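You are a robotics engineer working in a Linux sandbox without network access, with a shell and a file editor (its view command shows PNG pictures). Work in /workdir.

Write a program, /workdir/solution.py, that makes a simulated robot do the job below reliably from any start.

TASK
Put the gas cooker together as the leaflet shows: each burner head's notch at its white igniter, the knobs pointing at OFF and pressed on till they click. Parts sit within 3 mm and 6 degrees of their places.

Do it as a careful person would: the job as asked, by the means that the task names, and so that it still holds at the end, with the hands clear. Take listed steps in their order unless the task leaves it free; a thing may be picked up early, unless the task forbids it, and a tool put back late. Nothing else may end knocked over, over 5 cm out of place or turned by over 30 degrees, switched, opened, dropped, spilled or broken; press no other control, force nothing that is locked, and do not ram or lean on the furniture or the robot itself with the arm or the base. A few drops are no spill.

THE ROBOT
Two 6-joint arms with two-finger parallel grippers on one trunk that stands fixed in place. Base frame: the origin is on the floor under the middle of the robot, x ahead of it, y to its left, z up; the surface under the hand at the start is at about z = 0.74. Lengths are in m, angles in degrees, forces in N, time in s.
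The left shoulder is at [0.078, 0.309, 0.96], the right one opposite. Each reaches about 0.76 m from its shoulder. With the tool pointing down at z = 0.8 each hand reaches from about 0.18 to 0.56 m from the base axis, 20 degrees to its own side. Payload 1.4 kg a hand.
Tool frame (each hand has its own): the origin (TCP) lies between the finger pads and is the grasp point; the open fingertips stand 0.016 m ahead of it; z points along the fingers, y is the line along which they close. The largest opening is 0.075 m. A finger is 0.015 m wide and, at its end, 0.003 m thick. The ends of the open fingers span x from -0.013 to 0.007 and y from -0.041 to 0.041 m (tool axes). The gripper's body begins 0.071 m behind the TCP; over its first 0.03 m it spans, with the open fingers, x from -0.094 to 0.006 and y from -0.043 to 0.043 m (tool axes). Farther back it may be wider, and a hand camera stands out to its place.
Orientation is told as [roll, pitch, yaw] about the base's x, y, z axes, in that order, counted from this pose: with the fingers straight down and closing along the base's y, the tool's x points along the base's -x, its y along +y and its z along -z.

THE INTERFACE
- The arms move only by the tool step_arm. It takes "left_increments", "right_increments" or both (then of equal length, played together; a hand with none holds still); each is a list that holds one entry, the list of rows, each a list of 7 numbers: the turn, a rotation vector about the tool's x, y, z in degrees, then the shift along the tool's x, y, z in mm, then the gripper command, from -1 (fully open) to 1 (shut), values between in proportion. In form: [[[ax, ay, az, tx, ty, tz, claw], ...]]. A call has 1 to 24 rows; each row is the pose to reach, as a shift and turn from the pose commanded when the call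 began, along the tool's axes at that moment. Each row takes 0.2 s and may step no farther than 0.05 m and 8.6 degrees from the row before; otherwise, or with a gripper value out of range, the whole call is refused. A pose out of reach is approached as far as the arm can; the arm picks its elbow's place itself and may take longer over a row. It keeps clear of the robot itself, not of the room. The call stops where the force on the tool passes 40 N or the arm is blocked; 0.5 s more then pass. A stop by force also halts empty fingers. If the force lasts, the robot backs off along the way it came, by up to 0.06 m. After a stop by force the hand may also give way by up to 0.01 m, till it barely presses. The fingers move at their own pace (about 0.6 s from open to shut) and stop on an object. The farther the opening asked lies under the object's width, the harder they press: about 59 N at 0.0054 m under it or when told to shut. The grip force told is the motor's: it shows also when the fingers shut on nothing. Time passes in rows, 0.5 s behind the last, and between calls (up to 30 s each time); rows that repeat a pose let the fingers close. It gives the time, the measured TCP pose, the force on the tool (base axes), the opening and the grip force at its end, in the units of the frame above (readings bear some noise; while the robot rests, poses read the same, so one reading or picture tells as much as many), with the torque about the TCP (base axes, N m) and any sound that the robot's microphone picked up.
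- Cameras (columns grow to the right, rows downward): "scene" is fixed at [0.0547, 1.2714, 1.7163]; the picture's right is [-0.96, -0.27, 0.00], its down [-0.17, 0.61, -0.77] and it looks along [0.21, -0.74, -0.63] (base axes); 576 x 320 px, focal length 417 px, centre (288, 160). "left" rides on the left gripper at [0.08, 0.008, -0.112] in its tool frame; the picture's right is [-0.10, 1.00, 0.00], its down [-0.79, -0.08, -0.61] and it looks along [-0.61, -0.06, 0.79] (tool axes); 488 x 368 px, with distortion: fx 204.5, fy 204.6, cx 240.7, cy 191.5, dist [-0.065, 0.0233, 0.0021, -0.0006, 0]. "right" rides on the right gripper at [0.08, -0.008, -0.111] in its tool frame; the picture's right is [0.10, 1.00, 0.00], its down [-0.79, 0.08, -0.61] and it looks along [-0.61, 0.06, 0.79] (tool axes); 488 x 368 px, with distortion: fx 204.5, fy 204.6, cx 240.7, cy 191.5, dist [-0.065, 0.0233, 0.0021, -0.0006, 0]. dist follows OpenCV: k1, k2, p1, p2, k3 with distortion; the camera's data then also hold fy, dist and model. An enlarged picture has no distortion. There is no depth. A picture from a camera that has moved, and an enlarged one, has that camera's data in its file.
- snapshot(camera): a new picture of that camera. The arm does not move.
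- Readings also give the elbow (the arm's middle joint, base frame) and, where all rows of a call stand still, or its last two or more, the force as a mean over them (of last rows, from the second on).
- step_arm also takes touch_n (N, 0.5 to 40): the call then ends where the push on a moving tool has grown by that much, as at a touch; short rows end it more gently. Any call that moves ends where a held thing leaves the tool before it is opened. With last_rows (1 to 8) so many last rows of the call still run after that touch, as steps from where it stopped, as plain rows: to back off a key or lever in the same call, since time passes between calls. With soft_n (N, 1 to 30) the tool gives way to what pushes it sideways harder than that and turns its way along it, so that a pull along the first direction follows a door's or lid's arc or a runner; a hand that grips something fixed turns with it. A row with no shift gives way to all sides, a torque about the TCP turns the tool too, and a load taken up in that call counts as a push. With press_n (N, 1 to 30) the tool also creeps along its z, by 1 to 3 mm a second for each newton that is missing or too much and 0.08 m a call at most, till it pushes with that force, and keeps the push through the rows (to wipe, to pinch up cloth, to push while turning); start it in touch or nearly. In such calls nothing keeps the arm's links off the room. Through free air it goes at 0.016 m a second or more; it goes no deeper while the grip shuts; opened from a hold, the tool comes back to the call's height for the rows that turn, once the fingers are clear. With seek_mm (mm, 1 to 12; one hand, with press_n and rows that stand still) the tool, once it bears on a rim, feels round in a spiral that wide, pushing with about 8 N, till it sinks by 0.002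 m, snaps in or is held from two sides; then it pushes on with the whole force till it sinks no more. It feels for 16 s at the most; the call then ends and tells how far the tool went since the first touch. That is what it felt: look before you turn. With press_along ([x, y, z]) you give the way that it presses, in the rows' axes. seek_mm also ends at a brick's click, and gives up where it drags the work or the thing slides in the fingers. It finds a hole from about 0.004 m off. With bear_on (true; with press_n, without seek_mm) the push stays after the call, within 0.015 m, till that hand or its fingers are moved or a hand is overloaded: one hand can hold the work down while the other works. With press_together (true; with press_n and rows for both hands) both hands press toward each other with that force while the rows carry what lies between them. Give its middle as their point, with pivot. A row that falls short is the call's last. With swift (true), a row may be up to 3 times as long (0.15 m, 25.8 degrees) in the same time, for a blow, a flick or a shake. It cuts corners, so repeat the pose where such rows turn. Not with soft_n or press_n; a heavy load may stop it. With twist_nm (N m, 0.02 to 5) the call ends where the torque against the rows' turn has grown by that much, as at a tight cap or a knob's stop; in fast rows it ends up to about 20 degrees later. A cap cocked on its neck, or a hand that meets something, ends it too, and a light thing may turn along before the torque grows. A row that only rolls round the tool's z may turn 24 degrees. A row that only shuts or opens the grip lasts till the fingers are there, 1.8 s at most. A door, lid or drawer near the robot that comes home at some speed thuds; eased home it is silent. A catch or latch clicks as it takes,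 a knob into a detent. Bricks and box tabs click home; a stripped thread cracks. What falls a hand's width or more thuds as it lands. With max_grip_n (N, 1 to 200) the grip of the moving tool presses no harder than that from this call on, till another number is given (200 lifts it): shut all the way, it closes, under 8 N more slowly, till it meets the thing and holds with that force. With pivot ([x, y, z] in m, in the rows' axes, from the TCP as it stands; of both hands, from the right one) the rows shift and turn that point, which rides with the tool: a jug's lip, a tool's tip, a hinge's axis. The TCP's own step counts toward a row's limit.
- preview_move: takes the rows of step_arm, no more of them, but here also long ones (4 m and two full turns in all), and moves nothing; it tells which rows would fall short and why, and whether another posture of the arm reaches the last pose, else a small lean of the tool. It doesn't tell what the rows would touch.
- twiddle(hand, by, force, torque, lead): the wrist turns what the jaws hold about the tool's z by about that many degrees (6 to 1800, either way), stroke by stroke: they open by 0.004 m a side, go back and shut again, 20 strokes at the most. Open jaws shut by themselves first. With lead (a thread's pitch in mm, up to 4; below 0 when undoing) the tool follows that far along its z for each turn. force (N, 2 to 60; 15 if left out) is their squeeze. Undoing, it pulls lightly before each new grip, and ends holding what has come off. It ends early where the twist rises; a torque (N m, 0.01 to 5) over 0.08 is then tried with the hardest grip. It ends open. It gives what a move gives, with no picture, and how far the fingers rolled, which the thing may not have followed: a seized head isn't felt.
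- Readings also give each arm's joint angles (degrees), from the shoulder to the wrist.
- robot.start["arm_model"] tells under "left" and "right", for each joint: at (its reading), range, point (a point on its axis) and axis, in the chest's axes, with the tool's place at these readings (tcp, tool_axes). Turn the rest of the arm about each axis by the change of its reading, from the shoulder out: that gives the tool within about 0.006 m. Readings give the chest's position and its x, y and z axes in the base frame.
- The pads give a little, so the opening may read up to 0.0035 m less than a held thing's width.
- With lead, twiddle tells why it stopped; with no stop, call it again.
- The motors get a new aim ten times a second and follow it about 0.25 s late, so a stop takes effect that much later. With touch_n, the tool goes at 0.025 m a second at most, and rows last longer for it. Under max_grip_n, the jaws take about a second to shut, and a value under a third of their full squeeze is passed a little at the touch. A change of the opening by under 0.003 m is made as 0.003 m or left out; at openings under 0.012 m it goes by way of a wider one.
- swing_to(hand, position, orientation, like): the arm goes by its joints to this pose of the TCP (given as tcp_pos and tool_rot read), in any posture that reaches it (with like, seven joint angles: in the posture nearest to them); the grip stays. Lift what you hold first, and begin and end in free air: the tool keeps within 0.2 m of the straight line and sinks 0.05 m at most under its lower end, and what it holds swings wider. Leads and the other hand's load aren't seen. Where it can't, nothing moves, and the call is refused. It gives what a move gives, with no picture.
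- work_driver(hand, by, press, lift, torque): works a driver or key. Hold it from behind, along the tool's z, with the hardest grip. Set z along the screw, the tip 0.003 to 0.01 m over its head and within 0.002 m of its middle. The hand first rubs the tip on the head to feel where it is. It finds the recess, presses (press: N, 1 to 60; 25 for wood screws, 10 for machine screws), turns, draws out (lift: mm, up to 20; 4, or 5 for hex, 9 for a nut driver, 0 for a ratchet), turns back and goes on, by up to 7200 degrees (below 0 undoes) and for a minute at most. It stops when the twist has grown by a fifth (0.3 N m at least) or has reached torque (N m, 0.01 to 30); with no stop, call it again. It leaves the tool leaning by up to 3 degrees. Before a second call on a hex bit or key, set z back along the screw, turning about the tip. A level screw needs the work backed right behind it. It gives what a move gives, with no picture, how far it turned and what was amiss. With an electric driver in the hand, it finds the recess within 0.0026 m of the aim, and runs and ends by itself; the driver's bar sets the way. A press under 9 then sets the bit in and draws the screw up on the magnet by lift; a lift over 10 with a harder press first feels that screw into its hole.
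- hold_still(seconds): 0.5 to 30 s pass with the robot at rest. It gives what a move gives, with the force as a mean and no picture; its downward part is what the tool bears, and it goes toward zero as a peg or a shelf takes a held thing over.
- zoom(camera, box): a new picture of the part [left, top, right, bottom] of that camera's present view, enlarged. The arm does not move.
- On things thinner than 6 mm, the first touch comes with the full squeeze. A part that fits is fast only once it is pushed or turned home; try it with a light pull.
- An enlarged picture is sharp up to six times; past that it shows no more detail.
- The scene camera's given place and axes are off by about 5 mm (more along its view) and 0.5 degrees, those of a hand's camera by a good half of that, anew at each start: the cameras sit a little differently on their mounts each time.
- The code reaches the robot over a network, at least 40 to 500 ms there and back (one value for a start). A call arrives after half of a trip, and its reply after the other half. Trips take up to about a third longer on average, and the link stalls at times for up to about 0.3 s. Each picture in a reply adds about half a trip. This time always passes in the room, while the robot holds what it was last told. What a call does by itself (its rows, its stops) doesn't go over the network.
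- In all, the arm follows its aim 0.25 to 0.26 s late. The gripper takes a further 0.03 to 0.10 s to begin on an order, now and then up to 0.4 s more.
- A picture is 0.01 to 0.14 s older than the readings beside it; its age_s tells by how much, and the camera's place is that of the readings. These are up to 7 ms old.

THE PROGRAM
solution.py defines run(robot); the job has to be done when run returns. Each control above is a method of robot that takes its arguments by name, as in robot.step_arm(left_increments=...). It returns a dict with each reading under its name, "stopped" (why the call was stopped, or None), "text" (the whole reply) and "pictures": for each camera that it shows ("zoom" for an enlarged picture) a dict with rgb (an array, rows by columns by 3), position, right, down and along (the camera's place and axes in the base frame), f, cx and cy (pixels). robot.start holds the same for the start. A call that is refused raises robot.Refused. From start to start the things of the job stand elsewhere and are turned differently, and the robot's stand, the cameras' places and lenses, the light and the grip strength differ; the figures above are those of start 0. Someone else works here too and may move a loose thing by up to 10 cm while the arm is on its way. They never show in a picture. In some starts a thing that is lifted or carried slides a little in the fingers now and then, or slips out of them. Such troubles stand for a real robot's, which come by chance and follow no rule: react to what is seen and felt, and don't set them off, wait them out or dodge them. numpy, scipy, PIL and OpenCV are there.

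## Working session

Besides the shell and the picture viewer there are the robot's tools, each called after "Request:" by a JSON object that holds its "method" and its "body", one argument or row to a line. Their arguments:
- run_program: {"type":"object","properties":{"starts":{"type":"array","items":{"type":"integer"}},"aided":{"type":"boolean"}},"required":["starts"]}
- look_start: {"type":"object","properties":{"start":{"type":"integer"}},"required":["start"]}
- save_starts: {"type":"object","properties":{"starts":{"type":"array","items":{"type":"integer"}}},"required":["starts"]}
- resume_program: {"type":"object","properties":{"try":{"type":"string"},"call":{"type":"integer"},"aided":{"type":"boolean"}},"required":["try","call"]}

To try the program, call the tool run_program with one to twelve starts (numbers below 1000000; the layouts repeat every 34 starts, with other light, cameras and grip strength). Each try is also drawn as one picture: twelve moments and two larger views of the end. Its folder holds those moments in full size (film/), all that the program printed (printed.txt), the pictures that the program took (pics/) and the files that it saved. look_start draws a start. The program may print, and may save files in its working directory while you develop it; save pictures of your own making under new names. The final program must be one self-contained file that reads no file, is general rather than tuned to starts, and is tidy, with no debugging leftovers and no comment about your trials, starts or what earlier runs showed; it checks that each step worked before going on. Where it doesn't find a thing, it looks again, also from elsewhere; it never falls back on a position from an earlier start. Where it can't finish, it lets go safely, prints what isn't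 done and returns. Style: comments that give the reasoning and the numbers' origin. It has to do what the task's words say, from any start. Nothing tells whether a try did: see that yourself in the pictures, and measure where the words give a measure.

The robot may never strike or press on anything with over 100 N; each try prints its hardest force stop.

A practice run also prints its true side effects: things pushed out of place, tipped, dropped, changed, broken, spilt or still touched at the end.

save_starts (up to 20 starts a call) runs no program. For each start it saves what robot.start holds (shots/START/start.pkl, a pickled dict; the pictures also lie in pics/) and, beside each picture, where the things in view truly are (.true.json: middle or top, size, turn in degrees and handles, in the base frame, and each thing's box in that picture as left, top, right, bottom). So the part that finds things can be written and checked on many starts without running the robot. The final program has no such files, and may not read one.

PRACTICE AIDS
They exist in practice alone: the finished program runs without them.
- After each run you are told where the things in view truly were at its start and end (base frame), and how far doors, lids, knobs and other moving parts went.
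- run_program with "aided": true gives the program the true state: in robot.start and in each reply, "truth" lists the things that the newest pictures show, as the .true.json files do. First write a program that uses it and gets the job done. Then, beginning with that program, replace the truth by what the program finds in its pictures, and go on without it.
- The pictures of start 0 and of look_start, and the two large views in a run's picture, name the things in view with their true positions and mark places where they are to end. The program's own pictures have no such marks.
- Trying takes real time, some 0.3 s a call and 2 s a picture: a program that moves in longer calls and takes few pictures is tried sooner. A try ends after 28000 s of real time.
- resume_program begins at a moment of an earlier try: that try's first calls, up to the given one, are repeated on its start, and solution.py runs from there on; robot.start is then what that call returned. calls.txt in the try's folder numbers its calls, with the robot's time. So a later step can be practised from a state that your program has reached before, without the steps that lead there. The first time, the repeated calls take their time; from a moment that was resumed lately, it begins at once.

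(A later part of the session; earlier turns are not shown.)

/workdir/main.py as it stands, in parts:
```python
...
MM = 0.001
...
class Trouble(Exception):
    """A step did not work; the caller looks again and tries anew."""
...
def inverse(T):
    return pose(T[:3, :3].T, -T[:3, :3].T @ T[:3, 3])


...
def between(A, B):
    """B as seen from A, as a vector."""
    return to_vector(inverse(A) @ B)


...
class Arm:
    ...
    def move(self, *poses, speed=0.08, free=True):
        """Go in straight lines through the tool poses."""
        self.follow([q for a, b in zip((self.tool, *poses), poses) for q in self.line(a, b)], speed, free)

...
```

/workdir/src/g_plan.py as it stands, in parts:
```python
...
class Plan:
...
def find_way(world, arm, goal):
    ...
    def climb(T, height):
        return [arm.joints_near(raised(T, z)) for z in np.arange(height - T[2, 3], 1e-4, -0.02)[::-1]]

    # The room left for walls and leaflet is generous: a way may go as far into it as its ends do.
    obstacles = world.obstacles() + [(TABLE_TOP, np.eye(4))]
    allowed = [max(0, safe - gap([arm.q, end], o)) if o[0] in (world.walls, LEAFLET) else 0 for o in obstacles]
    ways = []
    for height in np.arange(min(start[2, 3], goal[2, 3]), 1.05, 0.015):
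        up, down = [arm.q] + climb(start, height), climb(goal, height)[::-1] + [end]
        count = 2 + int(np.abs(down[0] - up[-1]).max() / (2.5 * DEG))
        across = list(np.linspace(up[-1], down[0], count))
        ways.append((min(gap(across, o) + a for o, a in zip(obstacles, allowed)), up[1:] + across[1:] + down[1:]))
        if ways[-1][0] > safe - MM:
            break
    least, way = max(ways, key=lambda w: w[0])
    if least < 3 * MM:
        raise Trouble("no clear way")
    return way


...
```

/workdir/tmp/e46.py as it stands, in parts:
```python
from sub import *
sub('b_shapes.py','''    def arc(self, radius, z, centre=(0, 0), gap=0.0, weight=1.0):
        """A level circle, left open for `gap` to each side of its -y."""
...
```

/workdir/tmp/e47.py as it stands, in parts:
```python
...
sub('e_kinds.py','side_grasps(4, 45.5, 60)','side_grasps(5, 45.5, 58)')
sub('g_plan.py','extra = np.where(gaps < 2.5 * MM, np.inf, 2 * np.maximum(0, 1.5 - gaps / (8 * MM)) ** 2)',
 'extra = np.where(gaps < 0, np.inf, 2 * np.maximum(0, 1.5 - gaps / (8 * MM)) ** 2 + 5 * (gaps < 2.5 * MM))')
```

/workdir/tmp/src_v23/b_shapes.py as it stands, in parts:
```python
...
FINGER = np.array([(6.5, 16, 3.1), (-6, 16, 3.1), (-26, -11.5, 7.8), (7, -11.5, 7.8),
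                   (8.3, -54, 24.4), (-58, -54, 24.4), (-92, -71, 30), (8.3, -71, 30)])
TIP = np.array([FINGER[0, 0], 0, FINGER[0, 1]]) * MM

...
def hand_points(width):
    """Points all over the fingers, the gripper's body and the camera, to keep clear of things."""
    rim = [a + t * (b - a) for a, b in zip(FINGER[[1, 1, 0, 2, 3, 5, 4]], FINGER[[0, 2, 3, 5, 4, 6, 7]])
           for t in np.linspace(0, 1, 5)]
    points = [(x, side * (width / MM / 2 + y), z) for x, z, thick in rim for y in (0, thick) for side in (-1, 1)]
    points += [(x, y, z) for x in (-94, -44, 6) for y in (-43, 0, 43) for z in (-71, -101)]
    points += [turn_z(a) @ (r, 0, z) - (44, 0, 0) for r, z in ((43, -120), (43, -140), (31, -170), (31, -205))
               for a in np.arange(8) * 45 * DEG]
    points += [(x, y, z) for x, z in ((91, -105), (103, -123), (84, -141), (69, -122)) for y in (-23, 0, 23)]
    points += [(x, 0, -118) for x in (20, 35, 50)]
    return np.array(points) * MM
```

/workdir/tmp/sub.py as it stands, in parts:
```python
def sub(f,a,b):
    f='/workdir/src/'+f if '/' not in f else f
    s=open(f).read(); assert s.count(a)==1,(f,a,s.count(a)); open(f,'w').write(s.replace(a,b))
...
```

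```bash
cd /workdir; cat src/i_job.py; cat harness.py
```

```text
# ---------------------------------------------------------------- the job

@contextmanager
def shunning(arm, T):
    """If the work at this tool pose goes wrong, the next plan avoids it.  A slip says nothing against it."""
    try:
        yield
    except Trouble as trouble:
        if "left the tool" not in str(trouble):
            arm.shunned.append(T)
        raise


class Fitting:
    """Steers the part in the fingers onto its seat, with a look after each move."""

    def __init__(self, eyes, arm, seat):
        self.eyes, self.arm, self.seat, self.kind = eyes, arm, seat, arm.load.kind
        self.shift = 0.0                                # of the aim, along the line of sight
        self.look()

    def look(self):
        """Measure the seat's pose, and how far the part is beside it, over it and turned from it."""
        eyes, arm = self.eyes, self.arm
        ahead = turn_z(math.atan2(arm.eye[1, 2], arm.eye[0, 2]))[:, 0]
        self.home = shifted(eyes.see_cooker(arm, [eyes.see_load(arm)]) @ self.seat, self.shift * ahead)
        miss = between(self.home, arm.tool @ arm.load.held)
        self.aside, self.height, self.twist = np.linalg.norm(miss[:2]), miss[2], abs(miss[5]) * bool(self.kind.folds)

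    def goal(self, height):
        return self.arm.load_to(raised(self.home, height))

    def lower_to(self, *heights, speed=0.025, free=False):
        self.arm.move(*map(self.goal, heights), speed=speed, free=free)
        self.look()

    def attempt(self, shift):
        """Line the part up just over its seat, bring it in and push it home; False if it stays on the rim."""
        arm, kind, entry = self.arm, self.kind, self.kind.entry
        if shift != self.shift:
            self.shift = shift
            self.look()
        for _ in range(3):
            if self.aside < kind.slack and self.height > entry + 0.5 * MM:
                break
            self.lower_to(entry + 0.004, speed=0.04, free=self.height > entry + 2 * MM)
        self.lower_to(entry - 0.005)
        if self.height > entry - 2 * MM:
            arm.rub(self.goal(min(self.height, entry)), 2.8 * MM)
            self.look()
        for _ in range(2):
            if arm.latched or self.height > entry - MM or (self.height < 2.5 * MM and self.twist < 1.5 * DEG):
                break
            arm.press(4 if kind.rim else 1.5, self.goal(-2 * MM))   # a wide part would tip in the fingers
            self.look()
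        down = self.height < min(4 * MM, entry - 2 * MM)
        if kind is not KNOB:
            return down
        for force in (16, 24, 30, 34):                  # such fits take 5 to 25 N, and the joints keep back some
            if down and self.twist < 3 * DEG and not arm.latched:
                arm.press(force, self.goal(0))
                if not arm.latched:
                    self.look()
        return arm.latched


class Job:
    def __init__(self, robot):
        self.world = World(robot)
        self.eyes = Eyes(robot, self.world)

    def look_round(self):
        """Calibrate both hands on their fingers and on the cooker, and find all parts."""
        world, eyes = self.world, self.eyes
        mounted = {}
        for arm in world.arms:
            rest(world, arm)
            mounted[arm] = eyes.set_mount(arm)
        eyes.find_cooker()
        middle = world.cooker[:3, 3]
        for arm in sorted(world.arms, key=lambda a: a is not world.nearest_arm(middle)):
            for swivel, height in ((0, HIGH_UP), (0.5, HIGH_UP - 0.05), (-0.5, HIGH_UP - 0.05)):
                with suppress(Trouble):                 # not every view is within both arms' reach
                    eyes.face(arm, middle, height, swivel)
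                    mounted[arm] = mounted[arm] or eyes.set_mount(arm)
                    eyes.see_cooker(arm)
        eyes.survey(arm.tool[:3, 3] * (0.5, 1, 1))
        world.note_ground()

    # ------------------------------------------------------------ taking and leaving

    def over(self, arm, T):
        """The pose some way over T from which the wide open hand sees what is under it."""
        points, obstacles = hand_points(OPEN), self.world.obstacles()
        options = [arm.tool_at(arm.joints_near(raised(T, height))) for height in np.arange(0.04, 0.15, 0.01)]
        return max(options, key=lambda P: min(0.012, clearance(carried(P, points), obstacles)))

    def pick(self, part, arm, grasp):
        """Take the part; False if it is no longer where the plan had it."""
        world, eyes, kind = self.world, self.eyes, part.kind
        planned = part.place
        arm.opening = OPEN
        travel(world, arm, self.over(arm, grasp.tool(planned @ grasp.swing, kind.way_off(grasp))))
        for closer in (False, True):
            place = eyes.see_part(arm, part, 0.008 if closer else 0.02)
            if place is None:
                world.lose(part)
                return False
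            if grasp.back is None and place[:3, 2] @ planned[:3, 2] > math.cos(10 * DEG):
                # The hand keeps its attitude over a tumbled part, as it has little room there.
                place = shifted(planned, carried(place - planned, kind.rim * UP))
            change = between(planned, place)
            if np.linalg.norm(change[:3]) > 0.02 or np.linalg.norm(change[3:]) > 10 * DEG:
                return False
            place = place @ grasp.swing
            T, poised = grasp.tool(place), grasp.tool(place, kind.way_off(grasp))
            if not closer:
                arm.set_fingers(grasp.opening)
                if BODY.gaps(carried(T, hand_points(OPEN))).min() < 0.035 and not arm.may_go(poised, T):
                    raise Trouble("the robot's body is in the way")
                arm.move(raised(poised, 0.015), poised)
        for _ in range(3):                              # the joints stick and slip by a millimetre or two
            arm.move(T, speed=0.04, free=False)
            if np.linalg.norm(between(T, arm.tool)[:3]) < 2 * MM:
                break
        part.held, part.grasp = inverse(arm.tool) @ place, grasp
        arm.hold(part)
        arm.set_fingers(0)
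        if abs(arm.width - grasp.span) > 3.5 * MM or arm.width < MM:
            self.let_go(arm)
            raise Trouble(f"the fingers missed the {kind.name}")
        arm.move(raised(arm.tool, 0.015), speed=0.05)
        with suppress(Trouble):                         # it is measured again before it is put anywhere
            eyes.see_load(arm)
        return True

    def let_go(self, arm):
        """Open the fingers and draw them off the part."""
        part, grasp = arm.load, arm.load.grasp
        part.place, part.held = arm.tool @ part.held, None
        arm.hold(None)
        arm.set_fingers(grasp.opening)
        T = grasp.tool(arm.tool @ inverse(grasp.place), part.kind.way_off(grasp))
        arm.move(arm.tool_at(arm.joints_near(T)), speed=0.06, free=False)

    def put_down(self, arm, spot=None):
        """Set the part down on the table, at this pose or else where it comes handy."""
        world, part = self.world, arm.load
        if spot is None:
            spots = free_spots(world, part, [arm], [arm])[:3] + [part.place[:3, 3]] * int(part.place[2, 3] == TABLE)
            grasp = Grasp(inverse(part.held), part.grasp.back, 0, part.grasp.span, part.grasp.opening)
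            _, spot = landing(world, arm, part, grasp, spots)
            if spot is None:
                raise Trouble(f"there is no place to put the {part.kind.name} down")
        travel(world, arm, raised(spot, 0.02) @ inverse(part.held))
        with suppress(Trouble):                         # the table needs no exact aim
            self.eyes.see_load(arm)
        arm.move(arm.load_to(raised(spot, -3 * MM)), speed=0.04, free=False)
        self.let_go(arm)
        part.place = spot
        if tilt_of(spot) > DEG:                         # it topples from there
            world.lose(part)

    def recover(self, arm):
        """After a mishap: put down what the fingers still hold, or note that it has fallen."""
        part = arm.load
        if part is None:
            return
        arm.set_fingers(0)
        if arm.width > MM:
            return self.put_down(arm)
        part.place, part.held = arm.tool @ part.held, None
        arm.hold(None)
        self.world.lose(part)

    # ------------------------------------------------------------ putting on

    def put_on(self, arm, seat):
        """Steer the part in the fingers onto its seat and let go of it there."""
        world, part = self.world, arm.load
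        travel(world, arm, raised(world.cooker @ seat, part.kind.hover) @ inverse(part.held))
        fitting = Fitting(self.eyes, arm, seat)
        fitting.lower_to(part.kind.hover - 0.008, part.kind.entry + 0.006, speed=0.06, free=True)
        # The camera is least sure along its line of sight, so later attempts aim a little nearer and farther.
        if not any(fitting.attempt(shift * MM) for shift in (0, 0, 1.3, -1.3, 0, 2.2, -2.2)):
            raise Trouble(f"the {part.kind.name} does not go on")
        part.home = part.seat = seat
        self.let_go(arm)
        arm.follow([arm.joints_near(self.over(arm, raised(arm.tool, -0.015)))])
        arm.set_fingers(OPEN)

    def check(self, arm, part, last_look=True):
        """Whether the part is home; if it is not at the last look, it counts as loose again."""
        world, seat = self.world, part.seat
        found = self.eyes.see_seated(arm, part)
        if found is not None:
            miss = between(part.home, found)
            # The task allows 3 mm and 6 degrees; the rest is left for the measurement's error.  Beyond
            # that, a round part that lies level is in its recess, which leaves it less than 2 mm of play.
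            if np.linalg.norm(miss[:3]) < 3.2 * MM and tilt_of(found) < 2.5 * DEG and abs(miss[5]) < 4.2 * DEG:
                part.seat = part.home @ flat(*miss[:2] * 0.7, 0, miss[5])
                return True
        if part.kind is KNOB and arm.latched:           # it holds too fast to be turned or drawn off
            print("A knob has clicked on, but it is not seen to point at OFF.")
            return True
        if last_look:
            part.place, part.seat = world.cooker @ (seat if found is None else found), None
            if found is None:
                world.lose(part)
        return False

    def inspect(self):
        """Look once more at the parts that lie on top, which a hand or a falling part may have touched."""
        world = self.world
        seated = [p for p in world.parts if p.seat is not None and p.kind is not KNOB]
        for part in sorted(seated, key=lambda p: world.where(p)[1, 3]):
            place = world.where(part)[:3, 3]
            covers = [p for p in seated if p.seat is not None and p.kind is not SUPPORT and
                      KINDS.index(p.kind) > KINDS.index(part.kind) and np.linalg.norm((world.where(p)[:3, 3] - place)[:2]) < 0.01]
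            for swivel in () if covers else (0, 0.5, -0.5):
                arm = world.nearest_arm(place)
                with suppress(Trouble):                 # not every view is within reach
                    self.eyes.face(arm, place, HOB + 0.11, swivel)
                    if self.check(arm, part, swivel < 0):
                        break
        world.shaken = False

    # ------------------------------------------------------------ the whole

    def open_seats(self):
        """The seats that are still empty, in the leaflet's order, and within a step from left to right."""
        world, seats = self.world, []
        for step in STEPS:
            jobs = [(kind, flat(x * MM, y * MM, kind.seated, kind.yaw)) for kind, (x, y) in step]
            seats += sorted(jobs, key=lambda job: -(world.cooker @ job[1])[1, 3])
        return [(kind, seat) for kind, seat in seats if not any(
            p.kind is kind and p.seat is not None and np.linalg.norm((p.seat - seat)[:3, 3]) < 0.01 for p in world.parts)]

    def carry(self, part, seat):
        """Bring the part one stage nearer to its seat or, without one, off the cooker."""
        world = self.world
        plan = make_plan(world, part, seat)
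        arm, grasp = plan.arm, plan.grasp
        if arm is None:
            raise Stuck(f"neither hand can get at the {part.kind.name}")
        with shunning(arm, grasp.tool(part.place @ grasp.swing)):
            if not self.pick(part, arm, grasp):
                return
        if plan.seat is None:
            return self.put_down(arm, plan.spot)
        with shunning(arm, grasp.tool(world.cooker @ plan.seat)):
            self.put_on(arm, plan.seat)
            if not self.check(arm, part):
                raise Trouble(f"the {part.kind.name} is not on its seat")
        for arm in world.arms:
            arm.shunned.clear()

    def advance(self):
        """Do what is next; False when nothing is left to do."""
        world = self.world
        for arm in world.arms:
            self.recover(arm)
        if self.eyes.missing():
            self.eyes.survey(world.last_seen)
        strays = [p for p in world.loose() if world.over_cooker(p.place[:3, 3])]
        if strays:
            self.carry(max(strays, key=lambda p: p.place[2, 3]), None)
        elif world.shaken or not self.open_seats():
            self.inspect()
        else:
            kind, seat = self.open_seats()[0]
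            # The left one of two like parts goes to the left seat, which is served first.
            self.carry(max((p for p in world.loose() if p.kind is kind), key=lambda p: p.place[1, 3]), seat)
            return True
        return bool(self.open_seats())

    def assemble(self):
        fewest, tries = len(WANTED), 0
        while tries < 16:                               # a tumbled part takes up to six stages to its seat
            try:
                if not self.advance():
                    return
            except Trouble as trouble:
                print(f"Trying anew, as {trouble}.")
            left = len(self.open_seats())
            fewest, tries = min(fewest, left), 0 if left < fewest else tries + 1
        raise Stuck("a step fails again and again")

    def finish(self):
        """Leave nothing in the fingers, and the hands clear."""
        for arm in self.world.arms:
            with suppress(Trouble):
                self.recover(arm)
            if arm.load:
                with suppress(Trouble):                 # as a last resort, straight down till it touches
                    arm.send([arm.joints_near(raised(arm.tool, -k * 0.01))
                              for k in range(1, int((arm.tool[2, 3] - TABLE) / 0.01))], touch_n=10)
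                with suppress(Trouble):
                    self.let_go(arm)
            with suppress(Trouble):
                rest(self.world, arm)


def run(robot):
    job = Job(robot)
    try:
        job.look_round()
        job.assemble()
    except (Stuck, Trouble) as trouble:
        print(f"Stopped, as {trouble}.")
    job.finish()
    left = [kind.name for kind, _ in job.open_seats()]
    print("Not put on: " + ", ".join(left) if left else "The cooker is put together.")
"""Dev-only: logs every fit with an overlay picture."""
import sys,pickle,time,inspect,os
sys.path[:0]=['/workdir','/workdir/tmp']
import main
from main import *
np.set_printoptions(precision=2,suppress=True,linewidth=200)
NAMES={'burner tray':TRAY,'large burner head':LARGE_HEAD,'small burner head':SMALL_HEAD,'brass flame ring':RING,'large burner cap':LARGE_CAP,'small burner cap':SMALL_CAP,'pan support':SUPPORT,'control knob':KNOB}
LOG=[];N=[0];LAST=[None]
def v6(x): return '[%.1f %.1f %.1f|%.1f %.1f %.1f]'%(*(x[:3]/MM),*(x[3:]/DEG))
_init=View.__init__
def init(self,p): _init(self,p);self.pic={k:v for k,v in p.items()}
View.__init__=init
def overlay(view,members,T,blockers,name):
    im=cv2.resize(np.ascontiguousarray(view.pic['rgb'][...,::-1]),None,fx=1,fy=1)
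    rows=view.outline(members,T,blockers,6)
    if len(rows):
        _,px,nm,_=view.across(rows,T);o,s=view.edges(px,nm,2)
        for p,oo,ss in zip(px,o,s): im[int(p[1]+.5),int(p[0]+.5)]=(0,255,0) if ss>.25 and abs(oo)<1 else (0,0,255)
    cv2.putText(im,name,(3,12),0,.45,(0,255,255),1)
    os.makedirs('ov',exist_ok=True);cv2.imwrite('ov/%s.png'%name.split()[0],im)
depth=[0]
def wrap(fn,name):
    def f(*a,**k):
        depth[0]+=1
        try: s=fn(*a,**k)
        finally: depth[0]-=1
        if depth[0]==0:
            b=inspect.signature(fn).bind(*a,**k);b.apply_defaults();A=b.arguments
            views=A.get('views') or [A['view']];members=A.get('members') or A['kind'].members
            who=sys._getframe(1).f_code.co_name;N[0]+=1
            tag='%03d_%s %s q%.2f k%.2f'%(N[0],who,A['kind'].name if 'kind' in A else '',s.quality,s.keyed)
            if not (who=='see_cooker' and name=='search' and s.quality>.55) and who not in QUIET: print('    ',tag,v6(between(A['prior'],s.place)))
            overlay(views[-1],members,s.place,A['blockers'],tag)
            LOG.append(dict(n=N[0],who=who,kind=A['kind'].name if 'kind' in A else None,pics=[v.pic for v in views],place=s.place,prior=A['prior'],members=members,blockers=A['blockers'],quality=s.quality,keyed=s.keyed,cov=s.covariance,doubt=A['doubt'],
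               arms=[dict(q=a.q.copy(),play=a.play,mount=a.mount,eye=a.eye,width=a.width) for a in LAST[0].arms] if LAST[0] else None,cooker=LAST[0].cooker))
        return s
    return f
QUIET=set()
for n in('fit','search','locate'): setattr(main,n,wrap(getattr(main,n),n))
_w=World.__init__
def winit(self,robot): _w(self,robot);LAST[0]=self
World.__init__=winit
_note=Arm.note
def note(self,reply):
    _note(self,reply)
    t=reply.get('text','')
    extra=[l for l in t.split('\n') if l and not l.startswith(('time:','left_','right_','chest'))]
    if hasattr(self,'lens') and (reply.get('stopped') or 'out of reach' in t or 'leant' in t or any(w in t.lower() for w in('click','thud','crack','sound','heard'))): print('    !!',reply.get('time'),reply.get('stopped'),[e[:200] for e in extra])
Arm.note=note
_send=Arm.send
def send(self,aims,**k):
    r=_send(self,aims,**k);lag=(aims[-1]-self.q)/DEG
    if np.abs(lag).max()>2.2 and not k: print('    lag',lag,'q',self.q/DEG,[l[:300] for l in self.reply['text'].split('\n') if l and not l.startswith(('time:','left_','right_','chest'))])
    return r
Arm.send=send
MOVES=[]
_follow=Arm.follow
def follow(self,path,speed=.15,free=True,push=0.0):
    q0=self.q.copy() ;lag=self.lag.copy();_follow(self,path,speed,free,push)
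    MOVES.append(dict(arm=self.name,q0=q0,path=np.array(path),aim=self.aim,q=self.q.copy(),play=self.play,lag=lag,free=free,load=self.load.kind.name if self.load else None,speed=speed,n=N[0]))
Arm.follow=follow
def truth_parts(world,robot):
    T=robot.start['truth']
    world.parts=[Part(NAMES[t['name']],flat(*t['centre'][:2],TABLE,t['yaw']*DEG+NAMES[t['name']].yaw)) for t in T if t['name'] in NAMES]
    world.note_ground()
def compare(world,robot):
    T=[t for t in robot.start.get('truth',[]) if t['name'] in NAMES]
    o=[]
    for p in world.parts:
        c=[t for t in T if NAMES[t['name']] is p.kind]
        if c:
            t=min(c,key=lambda t:np.linalg.norm(p.place[:2,3]-t['centre'][:2]));d=(p.place[:2,3]-t['centre'][:2])/MM
            o.append('%s %.0f,%.0f'%(p.kind.name,*d)+(' %.0f'%(((yaw_of(p.place)-p.kind.yaw)/DEG-t['yaw']+180/p.kind.folds)%(360/p.kind.folds)-180/p.kind.folds) if p.kind.folds else ''))
    print('SURVEY',len(world.parts),'; '.join(o))
CASES=[];TRUTH=[None];PIC=[None]
def freeze(world):
    return dict(state=world.state.copy(),cov=world.covariance.copy(),sides=list(world.sides),ground=world.ground,parts=[(q.kind.name,q.place,q.seat,q.held,q.home) for q in world.parts],
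        arms=[dict(q=a.q.copy(),play=a.play,mount=a.mount,width=a.width,opening=a.opening) for a in world.arms])
def true_of(kinds):
    return ['%s %s t%.0f'%(NAMES[t['name']].name,t['centre'],t.get('tilt',-1)) for t in TRUTH[0] or [] if NAMES.get(t['name']) in kinds]
_pic=Arm.picture
def pic(self,*a,**k):
    v=_pic(self,*a,**k);PIC[0]=v.pic;return v
Arm.picture=pic
_cand=Eyes.candidates
def cand(self,arm,target,least):
    fr=freeze(self.world);t0=time.process_time();r=_cand(self,arm,target,least)
    if self.world.ground is not None:
        CASES.append(dict(what='cand',world=fr,arm=arm.name,args=(target,least),pic=PIC[0],truth=TRUTH[0],n=N[0]))
        print('  tile',arm.name,target,' '.join('%s:%.2f@%.2f,%.2f,%.2f'%(c[1].name.replace(' ','_'),c[0],*c[2]) for c in r[:4]),len(r),'cpu %.0f'%(time.process_time()-t0),'TRUE',true_of(self.missing()))
    return r
Eyes.candidates=cand
_id=Eyes.identify
def ident(self,arm,guess,where,poses):
    n=len(LOG);m=len(self.world.parts);fr=freeze(self.world);_id(self,arm,guess,where,poses);new=self.world.parts[-1] if len(self.world.parts)>m else None
    if self.world.ground is not None:
        CASES.append(dict(what='id',world=fr,arm=arm.name,args=(guess.name,where,poses),pic=PIC[0],truth=TRUTH[0],n=n+1))
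        ls=sorted([l for l in LOG[n:] if l['kind']],key=lambda l:-l['quality'])[:3]
        print('    id',guess.name,where,' '.join('%d %s:%.2f/%.2f/t%.0f'%(l['n'],l['kind'].replace(' ','_'),l['quality'],l['keyed'],tilt_of(arm.eye@l['place'])/DEG) for l in ls),'->',
              '%s %s tilt %.0f'%(new.kind.name,carried(new.place,new.kind.height/2*UP).round(3).tolist(),tilt_of(new.place)/DEG) if new else None)
Eyes.identify=ident
QUIET.update({'set_mount','scan_for_cooker','identify','<dictcomp>','<listcomp>','look_for_new'})
U=np.array([MM]*3+[DEG]*3);SEAT=[None];PLANS=[]
def around(cls,name,before=None,after=None):
    fn=getattr(cls,name)
    def f(*a,**k):
        if before: before(*a,**k)
        r=fn(*a,**k)
        if after: after(r,*a,**k)
        return r
    setattr(cls,name,f)
def now(): return max(a.reply['time'] for a in LAST[0].arms)
def plan_after(p,w,part,seat):
    PLANS.append(dict(world=freeze(w),part=w.parts.index(part),seat=seat));pickle.dump(PLANS,open('plans.pkl','wb'))
    if p.arm is None: return print(part.kind.name,'NO PLAN')
    print(part.kind.name,p.arm.name,'cost %.1f lean %.0f span %.0f swing %.0f'%(p.cost,math.acos(-p.grasp.tool(part.place)[2,2])/DEG,p.grasp.span/MM,yaw_of(p.grasp.swing)/DEG),'from',part.place[:3,3].round(3).tolist(),'tilt %.0f'%(tilt_of(part.place)/DEG),'via %s'%p.spot[:2,3] if p.spot is not None else 'ASIDE' if p.seat is None else '','t=%.0f'%now())
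around(main,'make_plan',after=plan_after)
def pick_after(r,job,part,arm,g):
    print('   held',v6(between(inverse(g.place),part.held)),'width %.1f'%(arm.width/MM)) if r else print('   NOT THERE')
around(Job,'pick',after=pick_after)
around(Arm,'hold',before=lambda a,p: p and print('   at',v6(between(p.grasp.place,inverse(p.held)))))
around(Arm,'may_go',after=lambda r,*a: print('   may_go',r))
around(Job,'put_on',before=lambda j,a,s: SEAT.__setitem__(0,s))
around(Arm,'hold',before=lambda a,p: p is None and print('   release',a.load.kind.name,a.load.place[:3,3].round(3).tolist(),'tilt %.0f'%(tilt_of(a.load.place)/DEG),'lean %.0f'%(math.acos(-a.tool[2,2])/DEG)) if p is None and (a.load.seat is None) else None)
around(Job,'put_down',before=lambda j,a,s=None: SEAT.__setitem__(0,None))
around(Job,'inspect',before=lambda j: print('INSPECT t=%.0f'%now()))
DROP=dict(p=0.0);DROPPED=set();RNG=[None]
_travel=main.travel
def travel(world,arm,goal):
    # practice only: let the part go on the way, to get parts that lie anyhow
    part=arm.load
    if part and SEAT[0] is not None and sys._getframe(1).f_code.co_name=='put_on':
        key=(part.kind.name,round(SEAT[0][0,3],2));rng=RNG[0]
        if key not in DROPPED:
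            DROPPED.add(key)
            if rng.random()<DROP['p']*(1 if part.kind.rim else .6):
                rest(world,world.other(arm));way=find_way(world,arm,goal)
                arm.follow(way[:max(2,int(len(way)*rng.choice([.15,.25,.5,.8,.95])))],.15)
                if part.kind.rim and rng.random()<DROP.get('tilt',.6):
                    with suppress(Trouble):
                        T=raised(arm.tool,.02);lean=math.asin(T[2,0]);a=(rng.uniform(35,75)*DEG)*(-1 if lean<-.3 else 1 if lean>.2 else rng.choice([-1,1]))
                        for k in (1,.7,.4):
                            G=T@pose(turn_y(k*a))
                            if arm.joints(G) is not None and clearance(carried(G,hand_points(OPEN)),world.obstacles()+[(TABLE_TOP,np.eye(4))])>.01:
                                arm.follow([arm.joints(T),arm.joints(G)],.15);break
                print('   TEST DROP',(arm.tool@part.held)[:3,3].round(3).tolist(),'tilt %.0f'%(tilt_of(arm.tool@part.held)/DEG))
                arm.set_fingers(OPEN);arm.follow(arm.line(arm.tool,raised(arm.tool,.01)))
                raise Trouble('test: the held thing left the tool')
    _travel(world,arm,goal)
main.travel=travel
class Spy:
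    def __init__(self,r): self._r=r
    def __getattr__(self,k):
        v=getattr(self._r,k)
        if k not in('zoom','snapshot'): return v
        def f(**a):
            r=v(**a);TRUTH[0]=r.get('truth');return r
        return f
def miss(r,e,arm,*a,**k):
    if arm.load and SEAT[0] is not None: print('   miss',v6(between(r@SEAT[0],arm.tool@arm.load.held)))
around(Eyes,'see_cooker',after=miss)
around(Eyes,'see_seated',after=lambda r,e,a,p: print('   SEATED',p.kind.name,None if r is None else v6(between(p.seat,r))))
around(Arm,'press',before=lambda a,f,g: print('   press',f))
around(Arm,'rub',before=lambda *a: print('   rub'))
around(Job,'look_round',after=lambda r,j: (compare(j.world,j.eyes.robot),print('looked t=%.0f'%now())))
def logged(body):
    def run(robot):
        out=open('out.txt','w',buffering=1);old=sys.stdout;sys.stdout=out;t0=time.time()
        RNG[0]=np.random.default_rng(int(abs(sum(robot.start['left_joint angles']))*1000)+DROP.get('seed',0))
        try: body(Spy(robot))
        except BaseException:
            import traceback;traceback.print_exc(file=out);print('EXC',traceback.format_exc()[-300:],file=old)
        finally:
            print('real %.0fs'%(time.time()-t0));sys.stdout=old;print(*[l[:110] for l in open('out.txt').read().split('\n') if re.match(r'Trying anew, as (?!test)|Stopped|Not put|The cooker|real',l)][-6:],sep='\n');pickle.dump(LOG,open('log.pkl','wb'));pickle.dump(MOVES,open('moves.pkl','wb'));pickle.dump(CASES,open('cases.pkl','wb'))
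    return run
```

```bash
cd /workdir; cat tmp/sub.py; cat tmp/plan.py; cat tmp/hc.py; cat tmp/under.py; cat tmp/kh.py; cat c.sh; cat dev_solution.py
```

```text
def sub(f,a,b):
    f='/workdir/src/'+f if '/' not in f else f
    s=open(f).read(); assert s.count(a)==1,(f,a,s.count(a)); open(f,'w').write(s.replace(a,b))
def between_(f,a,b,new):
    """replace from the start of a up to (not including) b"""
    f='/workdir/src/'+f if '/' not in f else f
    s=open(f).read(); assert s.count(a)==1,(f,a,s.count(a)); i=s.index(a); j=s.index(b,i+1) if b else len(s); open(f,'w').write(s[:i]+new+s[j:])
import sys,pickle,time;sys.path[:0]=['/workdir','/workdir/tmp']
from main import *
from lay import things,cooker
NAMES={'burner tray':TRAY,'large burner head':LARGE_HEAD,'small burner head':SMALL_HEAD,'brass flame ring':RING,'large burner cap':LARGE_CAP,'small burner cap':SMALL_CAP,'pan support':SUPPORT,'control knob':KNOB}
class Rb: pass
def fill(w,T):
    C=cooker(T);w.state[18:]=C[0,3],C[1,3],yaw_of(C);w.cooker_known=True
    w.parts=[Part(NAMES[t['name']],flat(*t['centre'][:2],TABLE,t['yaw']*DEG+NAMES[t['name']].yaw)) for t in T if t['name'] in NAMES]
    w.note_ground()
def desc(w,p,plan):
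    if not np.isfinite(plan.cost): return 'NONE'
    g=plan.grasp;a=plan.arm;q0=a.joints(g.tool(w.where(p)@g.swing));q1=a.joints(g.tool(plan.spot if plan.seat is None else w.cooker@plan.seat))
    return '%s%.1f%s l%d e%d/%d r%d/%d'%(a.name[0].upper(),plan.cost,'*' if plan.seat is None else '',math.acos(-g.place[2,2])/DEG+.5,q0[2]/DEG,q1[2]/DEG,q0[5]/DEG,q1[5]/DEG)
if __name__=='__main__':
  for s in map(int,sys.argv[1:]):
    r=Rb();r.start=pickle.load(open(f'shots/{s}/start.pkl','rb'));w=World(r);fill(w,things(s));t0=time.time();out=[]
    for step in STEPS:
        for kind,at in sorted(step,key=lambda j:-carried(w.cooker,[j[1][0]*MM,0,0])[1]):
            p=max([p for p in w.parts if p.kind is kind and p.seat is None],key=lambda p:p.place[1,3])
            seat=flat(at[0]*MM,at[1]*MM,kind.seated,kind.yaw);o=[]
            for _ in range(4):
                plan=make_plan(w,p,seat);o.append(desc(w,p,plan))
                if plan.spot is None: break
                p.place=plan.spot
            p.seat=seat
            if len(o)>1 or plan.cost>1.8: out.append(kind.name+': '+' > '.join(o))
    print(s,'%.0fs'%(time.time()-t0),' | '.join(out),flush=True)
"""replay hunt cases offline:  python tmp/hc.py RUN [cand|id] [n...]"""
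import sys,time
from thaw import *
import kh
def load(run): return pickle.load(open('/workdir/runs/%s/cases.pkl'%run,'rb'))
def setup(c):
    w=thaw(c['world']);arm=[a for a in w.arms if a.name==c['arm']][0]
    arm.picture=lambda *a,**k: kh.V(c['pic'])
    return w,arm,Eyes(None,w)
if __name__=='__main__':
    run=sys.argv[1];what=sys.argv[2];ns=list(map(int,sys.argv[3:]));ims=[]
    for c in load(run):
        if c['what']!=what or (ns and c['n'] not in ns): continue
        w,arm,e=setup(c);t0=time.time()
        if what=='cand':
            r=e.candidates(arm,*c['args'])
            print(c['n'],' '.join('%s:%.2f@%.2f,%.2f,%.2f/t%.0f'%(x[1].name.replace(' ','_'),x[0],*x[2],tilt_of(x[3][0])/DEG) for x in r[:5]),len(r),'%.0fs'%(time.time()-t0))
        else:
            res=[];_l=main.locate
            def loc(view,kind,*a,**k):
                s=_l(view,kind,*a,**k);res.append((kind,s,view,a[2]));return s
            main.locate=loc;m=len(w.parts);g,where,poses=c['args']
            e.identify(arm,K[g],where,poses);main.locate=_l
            res.sort(key=lambda r:-r[1].quality)
            print(c['n'],g,where,' '.join('%s:%.2f/%.2f/t%.0f/L%.0f/s%.2f'%(k.name.replace(' ','_'),s.quality,s.keyed,tilt_of(arm.eye@s.place)/DEG,s.length,s.weakest) for k,s,*_ in res[:4]),'->',[(p.kind.name,p.place[:3,3].round(3).tolist(),round(tilt_of(p.place)/DEG)) for p in w.parts[m:]])
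            k,s,v,bl=[r for r in res if r[0] is K[g]][0];ims.append(kh.ov(v,k.members,s.place,bl,'%d %s %.2f'%(c['n'],k.name,s.quality),1))
    if ims:
        ims=ims[:12];ims+=[ims[0]*0]*(-len(ims)%3)
        cv2.imwrite('/workdir/tmp/m.png',np.vstack([np.hstack(ims[i:i+3]) for i in range(0,len(ims),3)]))
import sys,pickle
sys.path[:0]=['/workdir','/workdir/tmp']
from kh import *
def hough(v,T,rs,zs):
    out=[]
    for r in rs:
        for z in zs:
            s=Shape();s.arc(r,z);rows=s.sample(np.zeros(3),.0008);_,px,nm,_=v.across(rows,T);o,st=v.edges(px,nm,2)
            out.append(((np.minimum(2*st,1)*np.exp(-.5*(o/.6)**2)).mean(),r,z))
    out.sort(reverse=True);res=[]
    for o in out:
        if all(abs(o[1]-p[1])>.8 or abs(o[2]-p[2])>1.5 for p in res): res.append(o)
        if len(res)>7: break
    return [tuple(round(float(x),2) for x in o) for o in res]
if __name__=='__main__':
    L={l['n']:l for l in pickle.load(open('runs/023_start29/log.pkl','rb'))}
    for n in (270,322):
        l=L[n];v=V(l['pics'][0]);s=Shape();s.arcs=LARGE_HEAD.shape.arcs[:2];s.lines=LARGE_HEAD.shape.lines;s.tube(29,13,26)
        eye=l['arms'][1]['eye'];W=eye@l['place'];print(W[:3,3],tilt_of(W)/DEG)
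        T=inverse(eye)@pose(turn(np.cross(W[:3,2],-UP))@W[:3,:3],W[:3,3])
        seen=fit([v],[(s,np.eye(4))],T,T,[.005]*3+[.7*DEG]*2+[.2]);W=eye@seen.place;print(seen.quality,seen.keyed,W[:3,3],tilt_of(W)/DEG)
        print(hough(v,seen.place,np.arange(10,30,.2),np.arange(-3,16,.4)))
import sys,pickle,os
sys.path[:0]=['/workdir','/workdir/tmp']
import main
from main import *
def fix(b):
    for s,*_ in b:
        if not hasattr(s,'fillets'): s.fillets=[]
    return b
def ov(view,members,T,bl,tag,k=2):
    im=cv2.resize(np.clip(view.raw[...,::-1]*1.0,0,255).astype(np.uint8),None,fx=k,fy=k,interpolation=cv2.INTER_CUBIC)
    im=(255*(im/255.)**.6).astype(np.uint8)
    rows=view.outline(members,T,bl,5);_,px,nm,_=view.across(rows,T);o,s=view.edges(px,nm,2)
    for p,oo,ss in zip(px,o,s): cv2.circle(im,(int((p[0]+.5)*k),int((p[1]+.5)*k)),1,(0,255,0) if ss>.25 and abs(oo)<1 else (0,0,255),-1)
    cv2.putText(im,tag,(3,14),0,.5,(0,255,255),1);return im
def V(p):
    v=View(p);v.raw=p['rgb'];return v
if __name__=='__main__':
    ims=[]
    for r,ns in (('023_start11',(270,271,272,281,287,290)),('023_start5',(322,365,369,376))):
        L={l['n']:l for l in pickle.load(open('runs/%s/log.pkl'%r,'rb'))}
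        for n in ns:
            l=L[n];v=V(l['pics'][0]);bl=fix(l['blockers'])
            s=locate(v,KNOB,l['place'],l['doubt'],bl,.004)
            d=between(l['place'],s.place);print(r,n,l['who'],'q%.2f k%.2f'%(s.quality,s.keyed),(d[:3]/MM).round(1),(d[3:]/DEG).round(1))
            if n in(270,290,322,369): ims.append(ov(v,KNOB.members,s.place,bl,str(n))[100:640,150:850])
    cv2.imwrite('tmp/m.png',np.vstack([np.hstack(ims[:2]),np.hstack(ims[2:4])]))
#!/bin/bash
# one line a stage; $2: grep pattern
./o.sh $1 170 | sed -n '/^looked/,$p' | grep -v -E 'see_cooker  q0.[45-9]|see_part .* q0.[7-9]|see_seated .* q0.[7-9]|may_go True' | sed -E 's/ +/ /g; s/\["(left|right) joints[^]]*\]"?,?\]?//; s/Trying anew, as/TRY/; s/; the commanded.*//; s/a move ended early: //; s/ swing 0//; s/ tilt 0 / /' | paste -sd' ' | sed -E 's/ (((large|small|pan|flame) )?(knob|tray|head|ring|cap|support) (left|right|NO) )/\n\1/g; s/ (INSPECT|tile|Stopped)/\n\1/g; s/miss //g; s/  +/ /g' | grep -E "${2:-.}" | cut -c1-${3:-900}
import sys,os,glob,pickle; sys.path.insert(0,'/workdir')
import harness
DROPS={1,2,3,9,16,24}
def body(robot):
    n=None
    for f in glob.glob('/workdir/shots/*/start.pkl'):
        s=pickle.load(open(f,'rb'))
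        if max(abs(a-b) for a,b in zip(s['left_tcp_pos']+s['right_tcp_pos'],list(robot.start['left_tcp_pos'])+list(robot.start['right_tcp_pos'])))<.0006: n=int(f.split('/')[-2])
    print('cwd',os.getcwd(),'start',n)
    if n in DROPS: harness.DROP['p']=.5
    harness.main.run(robot)
run=harness.logged(body)
```

```bash
cd /workdir; grep -h "^   at \[" runs/02[6-9]_*/out.txt | python -c "
import sys,re,numpy as np
v=np.array([[float(x) for x in re.findall(r'-?\d+\.\d',l)] for l in sys.stdin])
n=np.linalg.norm(v[:,:3],axis=1)
print(len(n),np.percentile(n,[50,90,95,98,99,100]).round(1));print(v[n>2.2])
"; grep -c "left the tool" runs/0[12]*/out.txt | grep -v ":0" | head -60
```

```text
198 [ 1.3  2.4  4.   5.3  8.  15.1]
[[  0.1  -1.9  -1.6   0.3  -0.1   0.3]
 [ -1.2  -1.   -2.3   0.3  -0.3   0.1]
 [  1.2  -0.7  -3.2  -0.1  -0.   -0.1]
 [  2.1  -0.3  -3.   -0.    0.   -0.2]
 [  2.3  -1.1  -3.4   0.    0.1  -0.3]
 [  1.1   0.4   1.9  -0.2  -0.    0.3]
 [  2.4   1.6  -7.4  -0.2   0.4  -0. ]
 [  1.8   0.7  -6.8  -0.4  -0.   -0.2]
 [  0.4  -0.5  -8.4  -0.   -0.2  -0.1]
 [  6.5   3.4 -13.2  -0.9   0.8  -0. ]
 [  1.1  -0.3  -2.3  -0.    0.2   0. ]
 [  1.9   1.    3.3  -0.1   0.1   0. ]
 [  3.8  -1.2  -0.9   0.5   0.5   0.4]
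 [  3.1   0.7  -0.8  -0.2   0.5  -0.1]
 [  3.8  -0.5  -1.4   0.1   0.9  -0. ]
 [  1.8  -0.2  -1.6  -0.1  -0.    0. ]
 [ -3.2  -4.1  -0.5   0.9  -0.5   0.3]
 [ -3.3   2.5  -1.3  -0.4  -0.3   0.5]
 [  2.4  -0.8   0.1   0.    0.2   0.1]
 [ -1.4   1.2  -1.4  -0.2  -0.1   0. ]
 [  1.   -0.3  -3.   -0.1   0.   -0.1]
 [  2.   -2.3  -3.4   0.2   0.    0. ]
 [  1.   -1.3  -3.5  -0.   -0.3   0. ]]
runs/021_start11/out.txt:2
runs/021_start23/out.txt:2
runs/021_start25/out.txt:6
runs/021_start5/out.txt:2
runs/023_start29/out.txt:2
runs/023_start30/out.txt:2
runs/023_start5/out.txt:2
runs/023_start7/out.txt:4
runs/029_start1/out.txt:3
runs/029_start12/out.txt:2
runs/029_start16/out.txt:3
runs/029_start2/out.txt:3
runs/029_start23/out.txt:2
runs/029_start24/out.txt:3
runs/029_start3/out.txt:2
runs/029_start9/out.txt:5
```

```bash
cd /workdir; cat tmp/t2.py; cat tmp/thaw.py; for d in runs/02[6-9]_*; do python - $d <<'E'
import sys,re,numpy as np
last=''
for l in open(sys.argv[1]+'/out.txt'):
    if ' cost ' in l: last=l.strip()
    if l.startswith('   at ['):
        v=np.array([float(x) for x in re.findall(r'-?\d+\.\d',l)])
        if np.linalg.norm(v[:3])>2.8: print(sys.argv[1][5:],last[:100],v[:3])
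E
done
```

```text
from thaw import *
P=pickle.load(open('runs/029_start12/plans.pkl','rb'))
for i in (4,6,7):
    w=thaw(P[i]['world']);part=w.parts[P[i]['part']];p=make_plan(w,part,P[i]['seat']);T=p.grasp.tool(part.place);H=hand_points(p.grasp.opening)
    print(part.kind.name,p.cost,'heading',yaw_of(T@pose(FLIP))/DEG,'z',T[:3,2],'x',T[:3,0])
    pts=carried(T,H)
    for s,b in w.obstacles(but=[part]):
        g=s.gaps(carried(b,pts))
        if g.min()<.02: print('   ',[k.name for k in KINDS if k.shape is s] or ['COOKER' if s is COOKER else 'BODY'],inverse(b)[:3,3],'gap %.1f'%(g.min()/MM),H[g.argmin()]/MM)
import sys,pickle,glob
sys.path[:0]=['/workdir','/workdir/tmp']
import main
from main import *
np.set_printoptions(precision=2,suppress=True,linewidth=200)
K={k.name:k for k in KINDS}
class R:
    start=pickle.load(open(glob.glob('/workdir/shots/*/start.pkl')[0],'rb'))
    class Refused(Exception): pass
def thaw(f):
    w=World(R);w.state[:]=f['state'];w.covariance=f['cov'].copy();w.sides=list(f['sides']);w.widen([(0,0,0)]);w.ground=f['ground'];w.cooker_known=True
    for name,place,seat,held,home in f['parts']:
        p=Part(K[name],place);p.seat,p.held,p.home=seat,held,home;w.parts.append(p)
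    for a,g in zip(w.arms,f['arms']): a.q,a.play,a.mount,a.width,a.opening=g['q'],g['play'],g['mount'],g['width'],g['opening']
    return w
029_start1 large cap left cost 9.8 lean 42 span 58 swing 0 from [0.396, 0.508, 0.756] tilt 179 ASIDE t=453 [ 1.2 -0.7 -3.2]
029_start1 large cap left cost 9.7 lean 42 span 58 swing 0 from [0.399, 0.491, 0.756] tilt 179 ASIDE t=546 [ 2.1 -0.3 -3. ]
029_start1 large cap left cost 9.5 lean 42 span 58 swing 0 from [0.378, 0.552, 0.757] tilt 179 ASIDE t=641 [ 2.3 -1.1 -3.4]
029_start12 flame ring left cost 3.3 lean 12 span 57 swing 0 from [0.213, 0.111, 0.74] tilt 0  t=198 [ 2.4  1.6 -7.4]
029_start12 flame ring left cost 4.0 lean 11 span 57 swing 0 from [0.21, 0.108, 0.739] tilt 1  t=210 [ 1.8  0.7 -6.8]
029_start12 flame ring left cost 9.8 lean 12 span 57 swing 0 from [0.223, 0.131, 0.74] tilt 0  t=226 [ 0.4 -0.5 -8.4]
029_start12 flame ring left cost 10.5 lean 14 span 57 swing 0 from [0.215, 0.134, 0.739] tilt 2  t=244 [  6.5   3.4 -13.2]
029_start14 small head left cost 3.9 lean 12 span 45 swing 0 from [0.526, 0.459, 0.74] tilt 0 via [0.46 0.43] t= [1.9 1.  3.3]
029_start14 large cap left cost 2.0 lean 42 span 58 swing 0 from [0.421, 0.314, 0.74] tilt 0  t=357 [ 3.8 -1.2 -0.9]
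029_start16 large cap left cost 1.6 lean 34 span 58 swing 0 from [0.4, 0.35, 0.74] tilt 0  t=505 [ 3.1  0.7 -0.8]
029_start16 large cap left cost 2.1 lean 42 span 58 swing 0 from [0.42, 0.45, 0.74] tilt 0  t=655 [ 3.8 -0.5 -1.4]
029_start23 tray left cost 0.4 lean 42 span 4 swing 0 from [0.369, 0.492, 0.74] tilt 0  t=72 [-3.2 -4.1 -0.5]
029_start23 tray right cost 0.4 lean 42 span 4 swing 0 from [0.294, -0.254, 0.74] tilt 0  t=143 [-3.3  2.5 -1.3]
029_start9 large cap left cost 9.9 lean 42 span 58 swing 0 from [0.373, 0.447, 0.755] tilt 179 ASIDE t=491 [ 1.  -0.3 -3. ]
029_start9 large cap left cost 9.6 lean 42 span 58 swing 0 from [0.354, 0.59, 0.757] tilt 179 ASIDE t=594 [ 2.  -2.3 -3.4]
029_start9 large cap left cost 9.6 lean 42 span 58 swing 0 from [0.379, 0.531, 0.757] tilt 179 ASIDE t=683 [ 1.  -1.3 -3.5]Traceback (most recent call last):
  File "<stdin>", line 3, in <module>
FileNotFoundError: [Errno 2] No such file or directory: 'runs/026_start11/out.txt'
Traceback (most recent call last):
  File "<stdin>", line 3, in <module>
FileNotFoundError: [Errno 2] No such file or directory: 'runs/027_start11/out.txt'
Traceback (most recent call last):
  File "<stdin>", line 3, in <module>
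FileNotFoundError: [Errno 2] No such file or directory: 'runs/028_start11/out.txt'
```

```bash
cd /workdir; cp -r src tmp/src_v29; cat > tmp/e49.py <<'E'
from sub import *
sub('b_shapes.py','''    rim = [a + t * (b - a) for a, b in zip(FINGER[[1, 1, 0, 2, 3, 5, 4]], FINGER[[0, 2, 3, 5, 4, 6, 7]])
           for t in np.linspace(0, 1, 5)]
''','''    corners = np.vstack([FINGER[[7, 4, 3, 0, 1]], FINGER_BACK])
    rim = [a + t * (b - a) for a, b in zip(corners, corners[1:]) for t in np.arange(4) / 4]
''')
sub('b_shapes.py','''TIP = np.array(''','''# By touch, its back is fuller than it looks.
FINGER_BACK = np.array([(-33, -16, 9), (-50, -28, 13), (-73, -38, 17), (-92, -54, 24), (-92, -71, 30)])
TIP = np.array(''')
sub('i_job.py','''        part.held, part.grasp = inverse(arm.tool) @ place, grasp
''','''        if np.linalg.norm(between(T, arm.tool)[:3]) > 6 * MM:   # shutting the fingers now would lever at things
            world.shaken = True
            arm.move(poised, speed=0.04, free=False)
            raise Trouble(f"something keeps the hand from the {kind.name}")
        part.held, part.grasp = inverse(arm.tool) @ place, grasp
''')
sub('i_job.py','''        down = self.height < min(4 * MM, entry - 2 * MM)
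''','''        down = self.height < max(3.2 * MM, entry / 2)
''')
sub('g_plan.py','''        up, down = [arm.q] + climb(start, height), climb(goal, height)[::-1] + [end]
''','''        try:
            up, down = [arm.q] + climb(start, height), climb(goal, height)[::-1] + [end]
        except Trouble:                                 # the arm cannot rise any higher here
            break
''')
sub('g_plan.py','''    least, way = max(ways, key=lambda w: w[0])
''','''    least, way = max(ways, key=lambda w: w[0], default=(0, None))
''')
E
export PYTHONPATH=$PYTHONPATH:tmp; python tmp/e49.py; ./build.sh; python tmp/t2.py; ./c.sh 029_start8 . 300 | head -30
```

```text
flame ring 3.2379935727514546 heading -59.99704735398591 z [-0.21  0.37 -0.91] x [-0.45  0.78  0.42]
    ['COOKER'] [0.43 0.27 0.8 ] gap 4.9 [-61.5  50.  -33. ]
    ['BODY'] [0. 0. 0.] gap 6.4 [  8.3 -65.  -71. ]
flame ring 9.826075276381696 heading -70.09540464150282 z [-0.07  0.2  -0.98] x [-0.33  0.92  0.21]
    ['small cap'] [0.23 0.19 0.74] gap 15.5 [ 6.5 35.  16. ]
    ['COOKER'] [0.43 0.27 0.8 ] gap 1.7 [-67.25  51.   -35.5 ]
    ['BODY'] [0. 0. 0.] gap 1.3 [  8.3 -65.  -71. ]
flame ring 9.634668678531161 heading -70.4992819964602 z [-0.17  0.4  -0.9 ] x [-0.3   0.85  0.43]
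    ['small cap'] [0.23 0.19 0.74] gap 8.9 [ 6.5 35.  16. ]
    ['COOKER'] [0.43 0.27 0.8 ] gap 4.5 [-73.  52. -38.]
    ['BODY'] [0. 0. 0.] gap 2.3 [  8.3 -65.  -71. ]
looked t=94
tray left cost 0.3 lean 42 span 4 from [0.341, 0.637, 0.74] t=94 102_see_part tray q0.06 k0.00 [-6.7 1.6 0.2|0.1 -1.7 0.0] NOT THERE 
tile left [0.33 0.63 0.74] tray:0.57@0.27,0.62,0.74 1 cpu 12 TRUE ['tray [0.289, 0.615, 0.747] t0', 'tray [0.229, -0.25, 0.747] t0'] id tray [0.27 0.62 0.74] 130 tray:0.97/0.00/t1 129 tray:0.97/0.00/t1 128 tray:0.97/0.00/t1 -> tray [0.273, 0.623, 0.747] tilt 0
tray left cost 0.3 lean 42 span 4 from [0.273, 0.623, 0.74] t=107 at [-0.3 -1.4 -0.1|0.3 -0.0 0.1] held [-0.5 0.1 0.5|-0.3 -0.5 0.1] width 3.6 [-2.5 -0.0 41.7|0.5 0.2 0.2] [0.2 0.6 10.5|1.2 -0.5 1.0] [-0.3 -0.2 2.7|-0.3 0.4 -0.7] press 1.5 [0.2 -0.2 0.2|-0.0 -0.6 -0.1] SEATED tray [0.2 0.7 0.0|-0.3 
tray right cost 0.4 lean 42 span 4 from [0.233, -0.249, 0.74] t=150 at [0.2 -1.0 0.5|0.1 -0.3 -0.3] held [-0.1 0.8 -1.0|0.9 -0.1 -0.4] width 4.6 TRY out of reach. TRY out of reach. TRY out of reach. TRY out of reach. TRY out of reach. TRY out of reach. TRY out of reach. TRY out of reach. TRY out of 
Stopped, as a step fails again and again. release tray [0.232, -0.247, 0.74] tilt 1 lean 42 Not put on: tray, small head, large head, flame ring, small cap, large cap, pan support, pan support, knob, knob real 341s
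```

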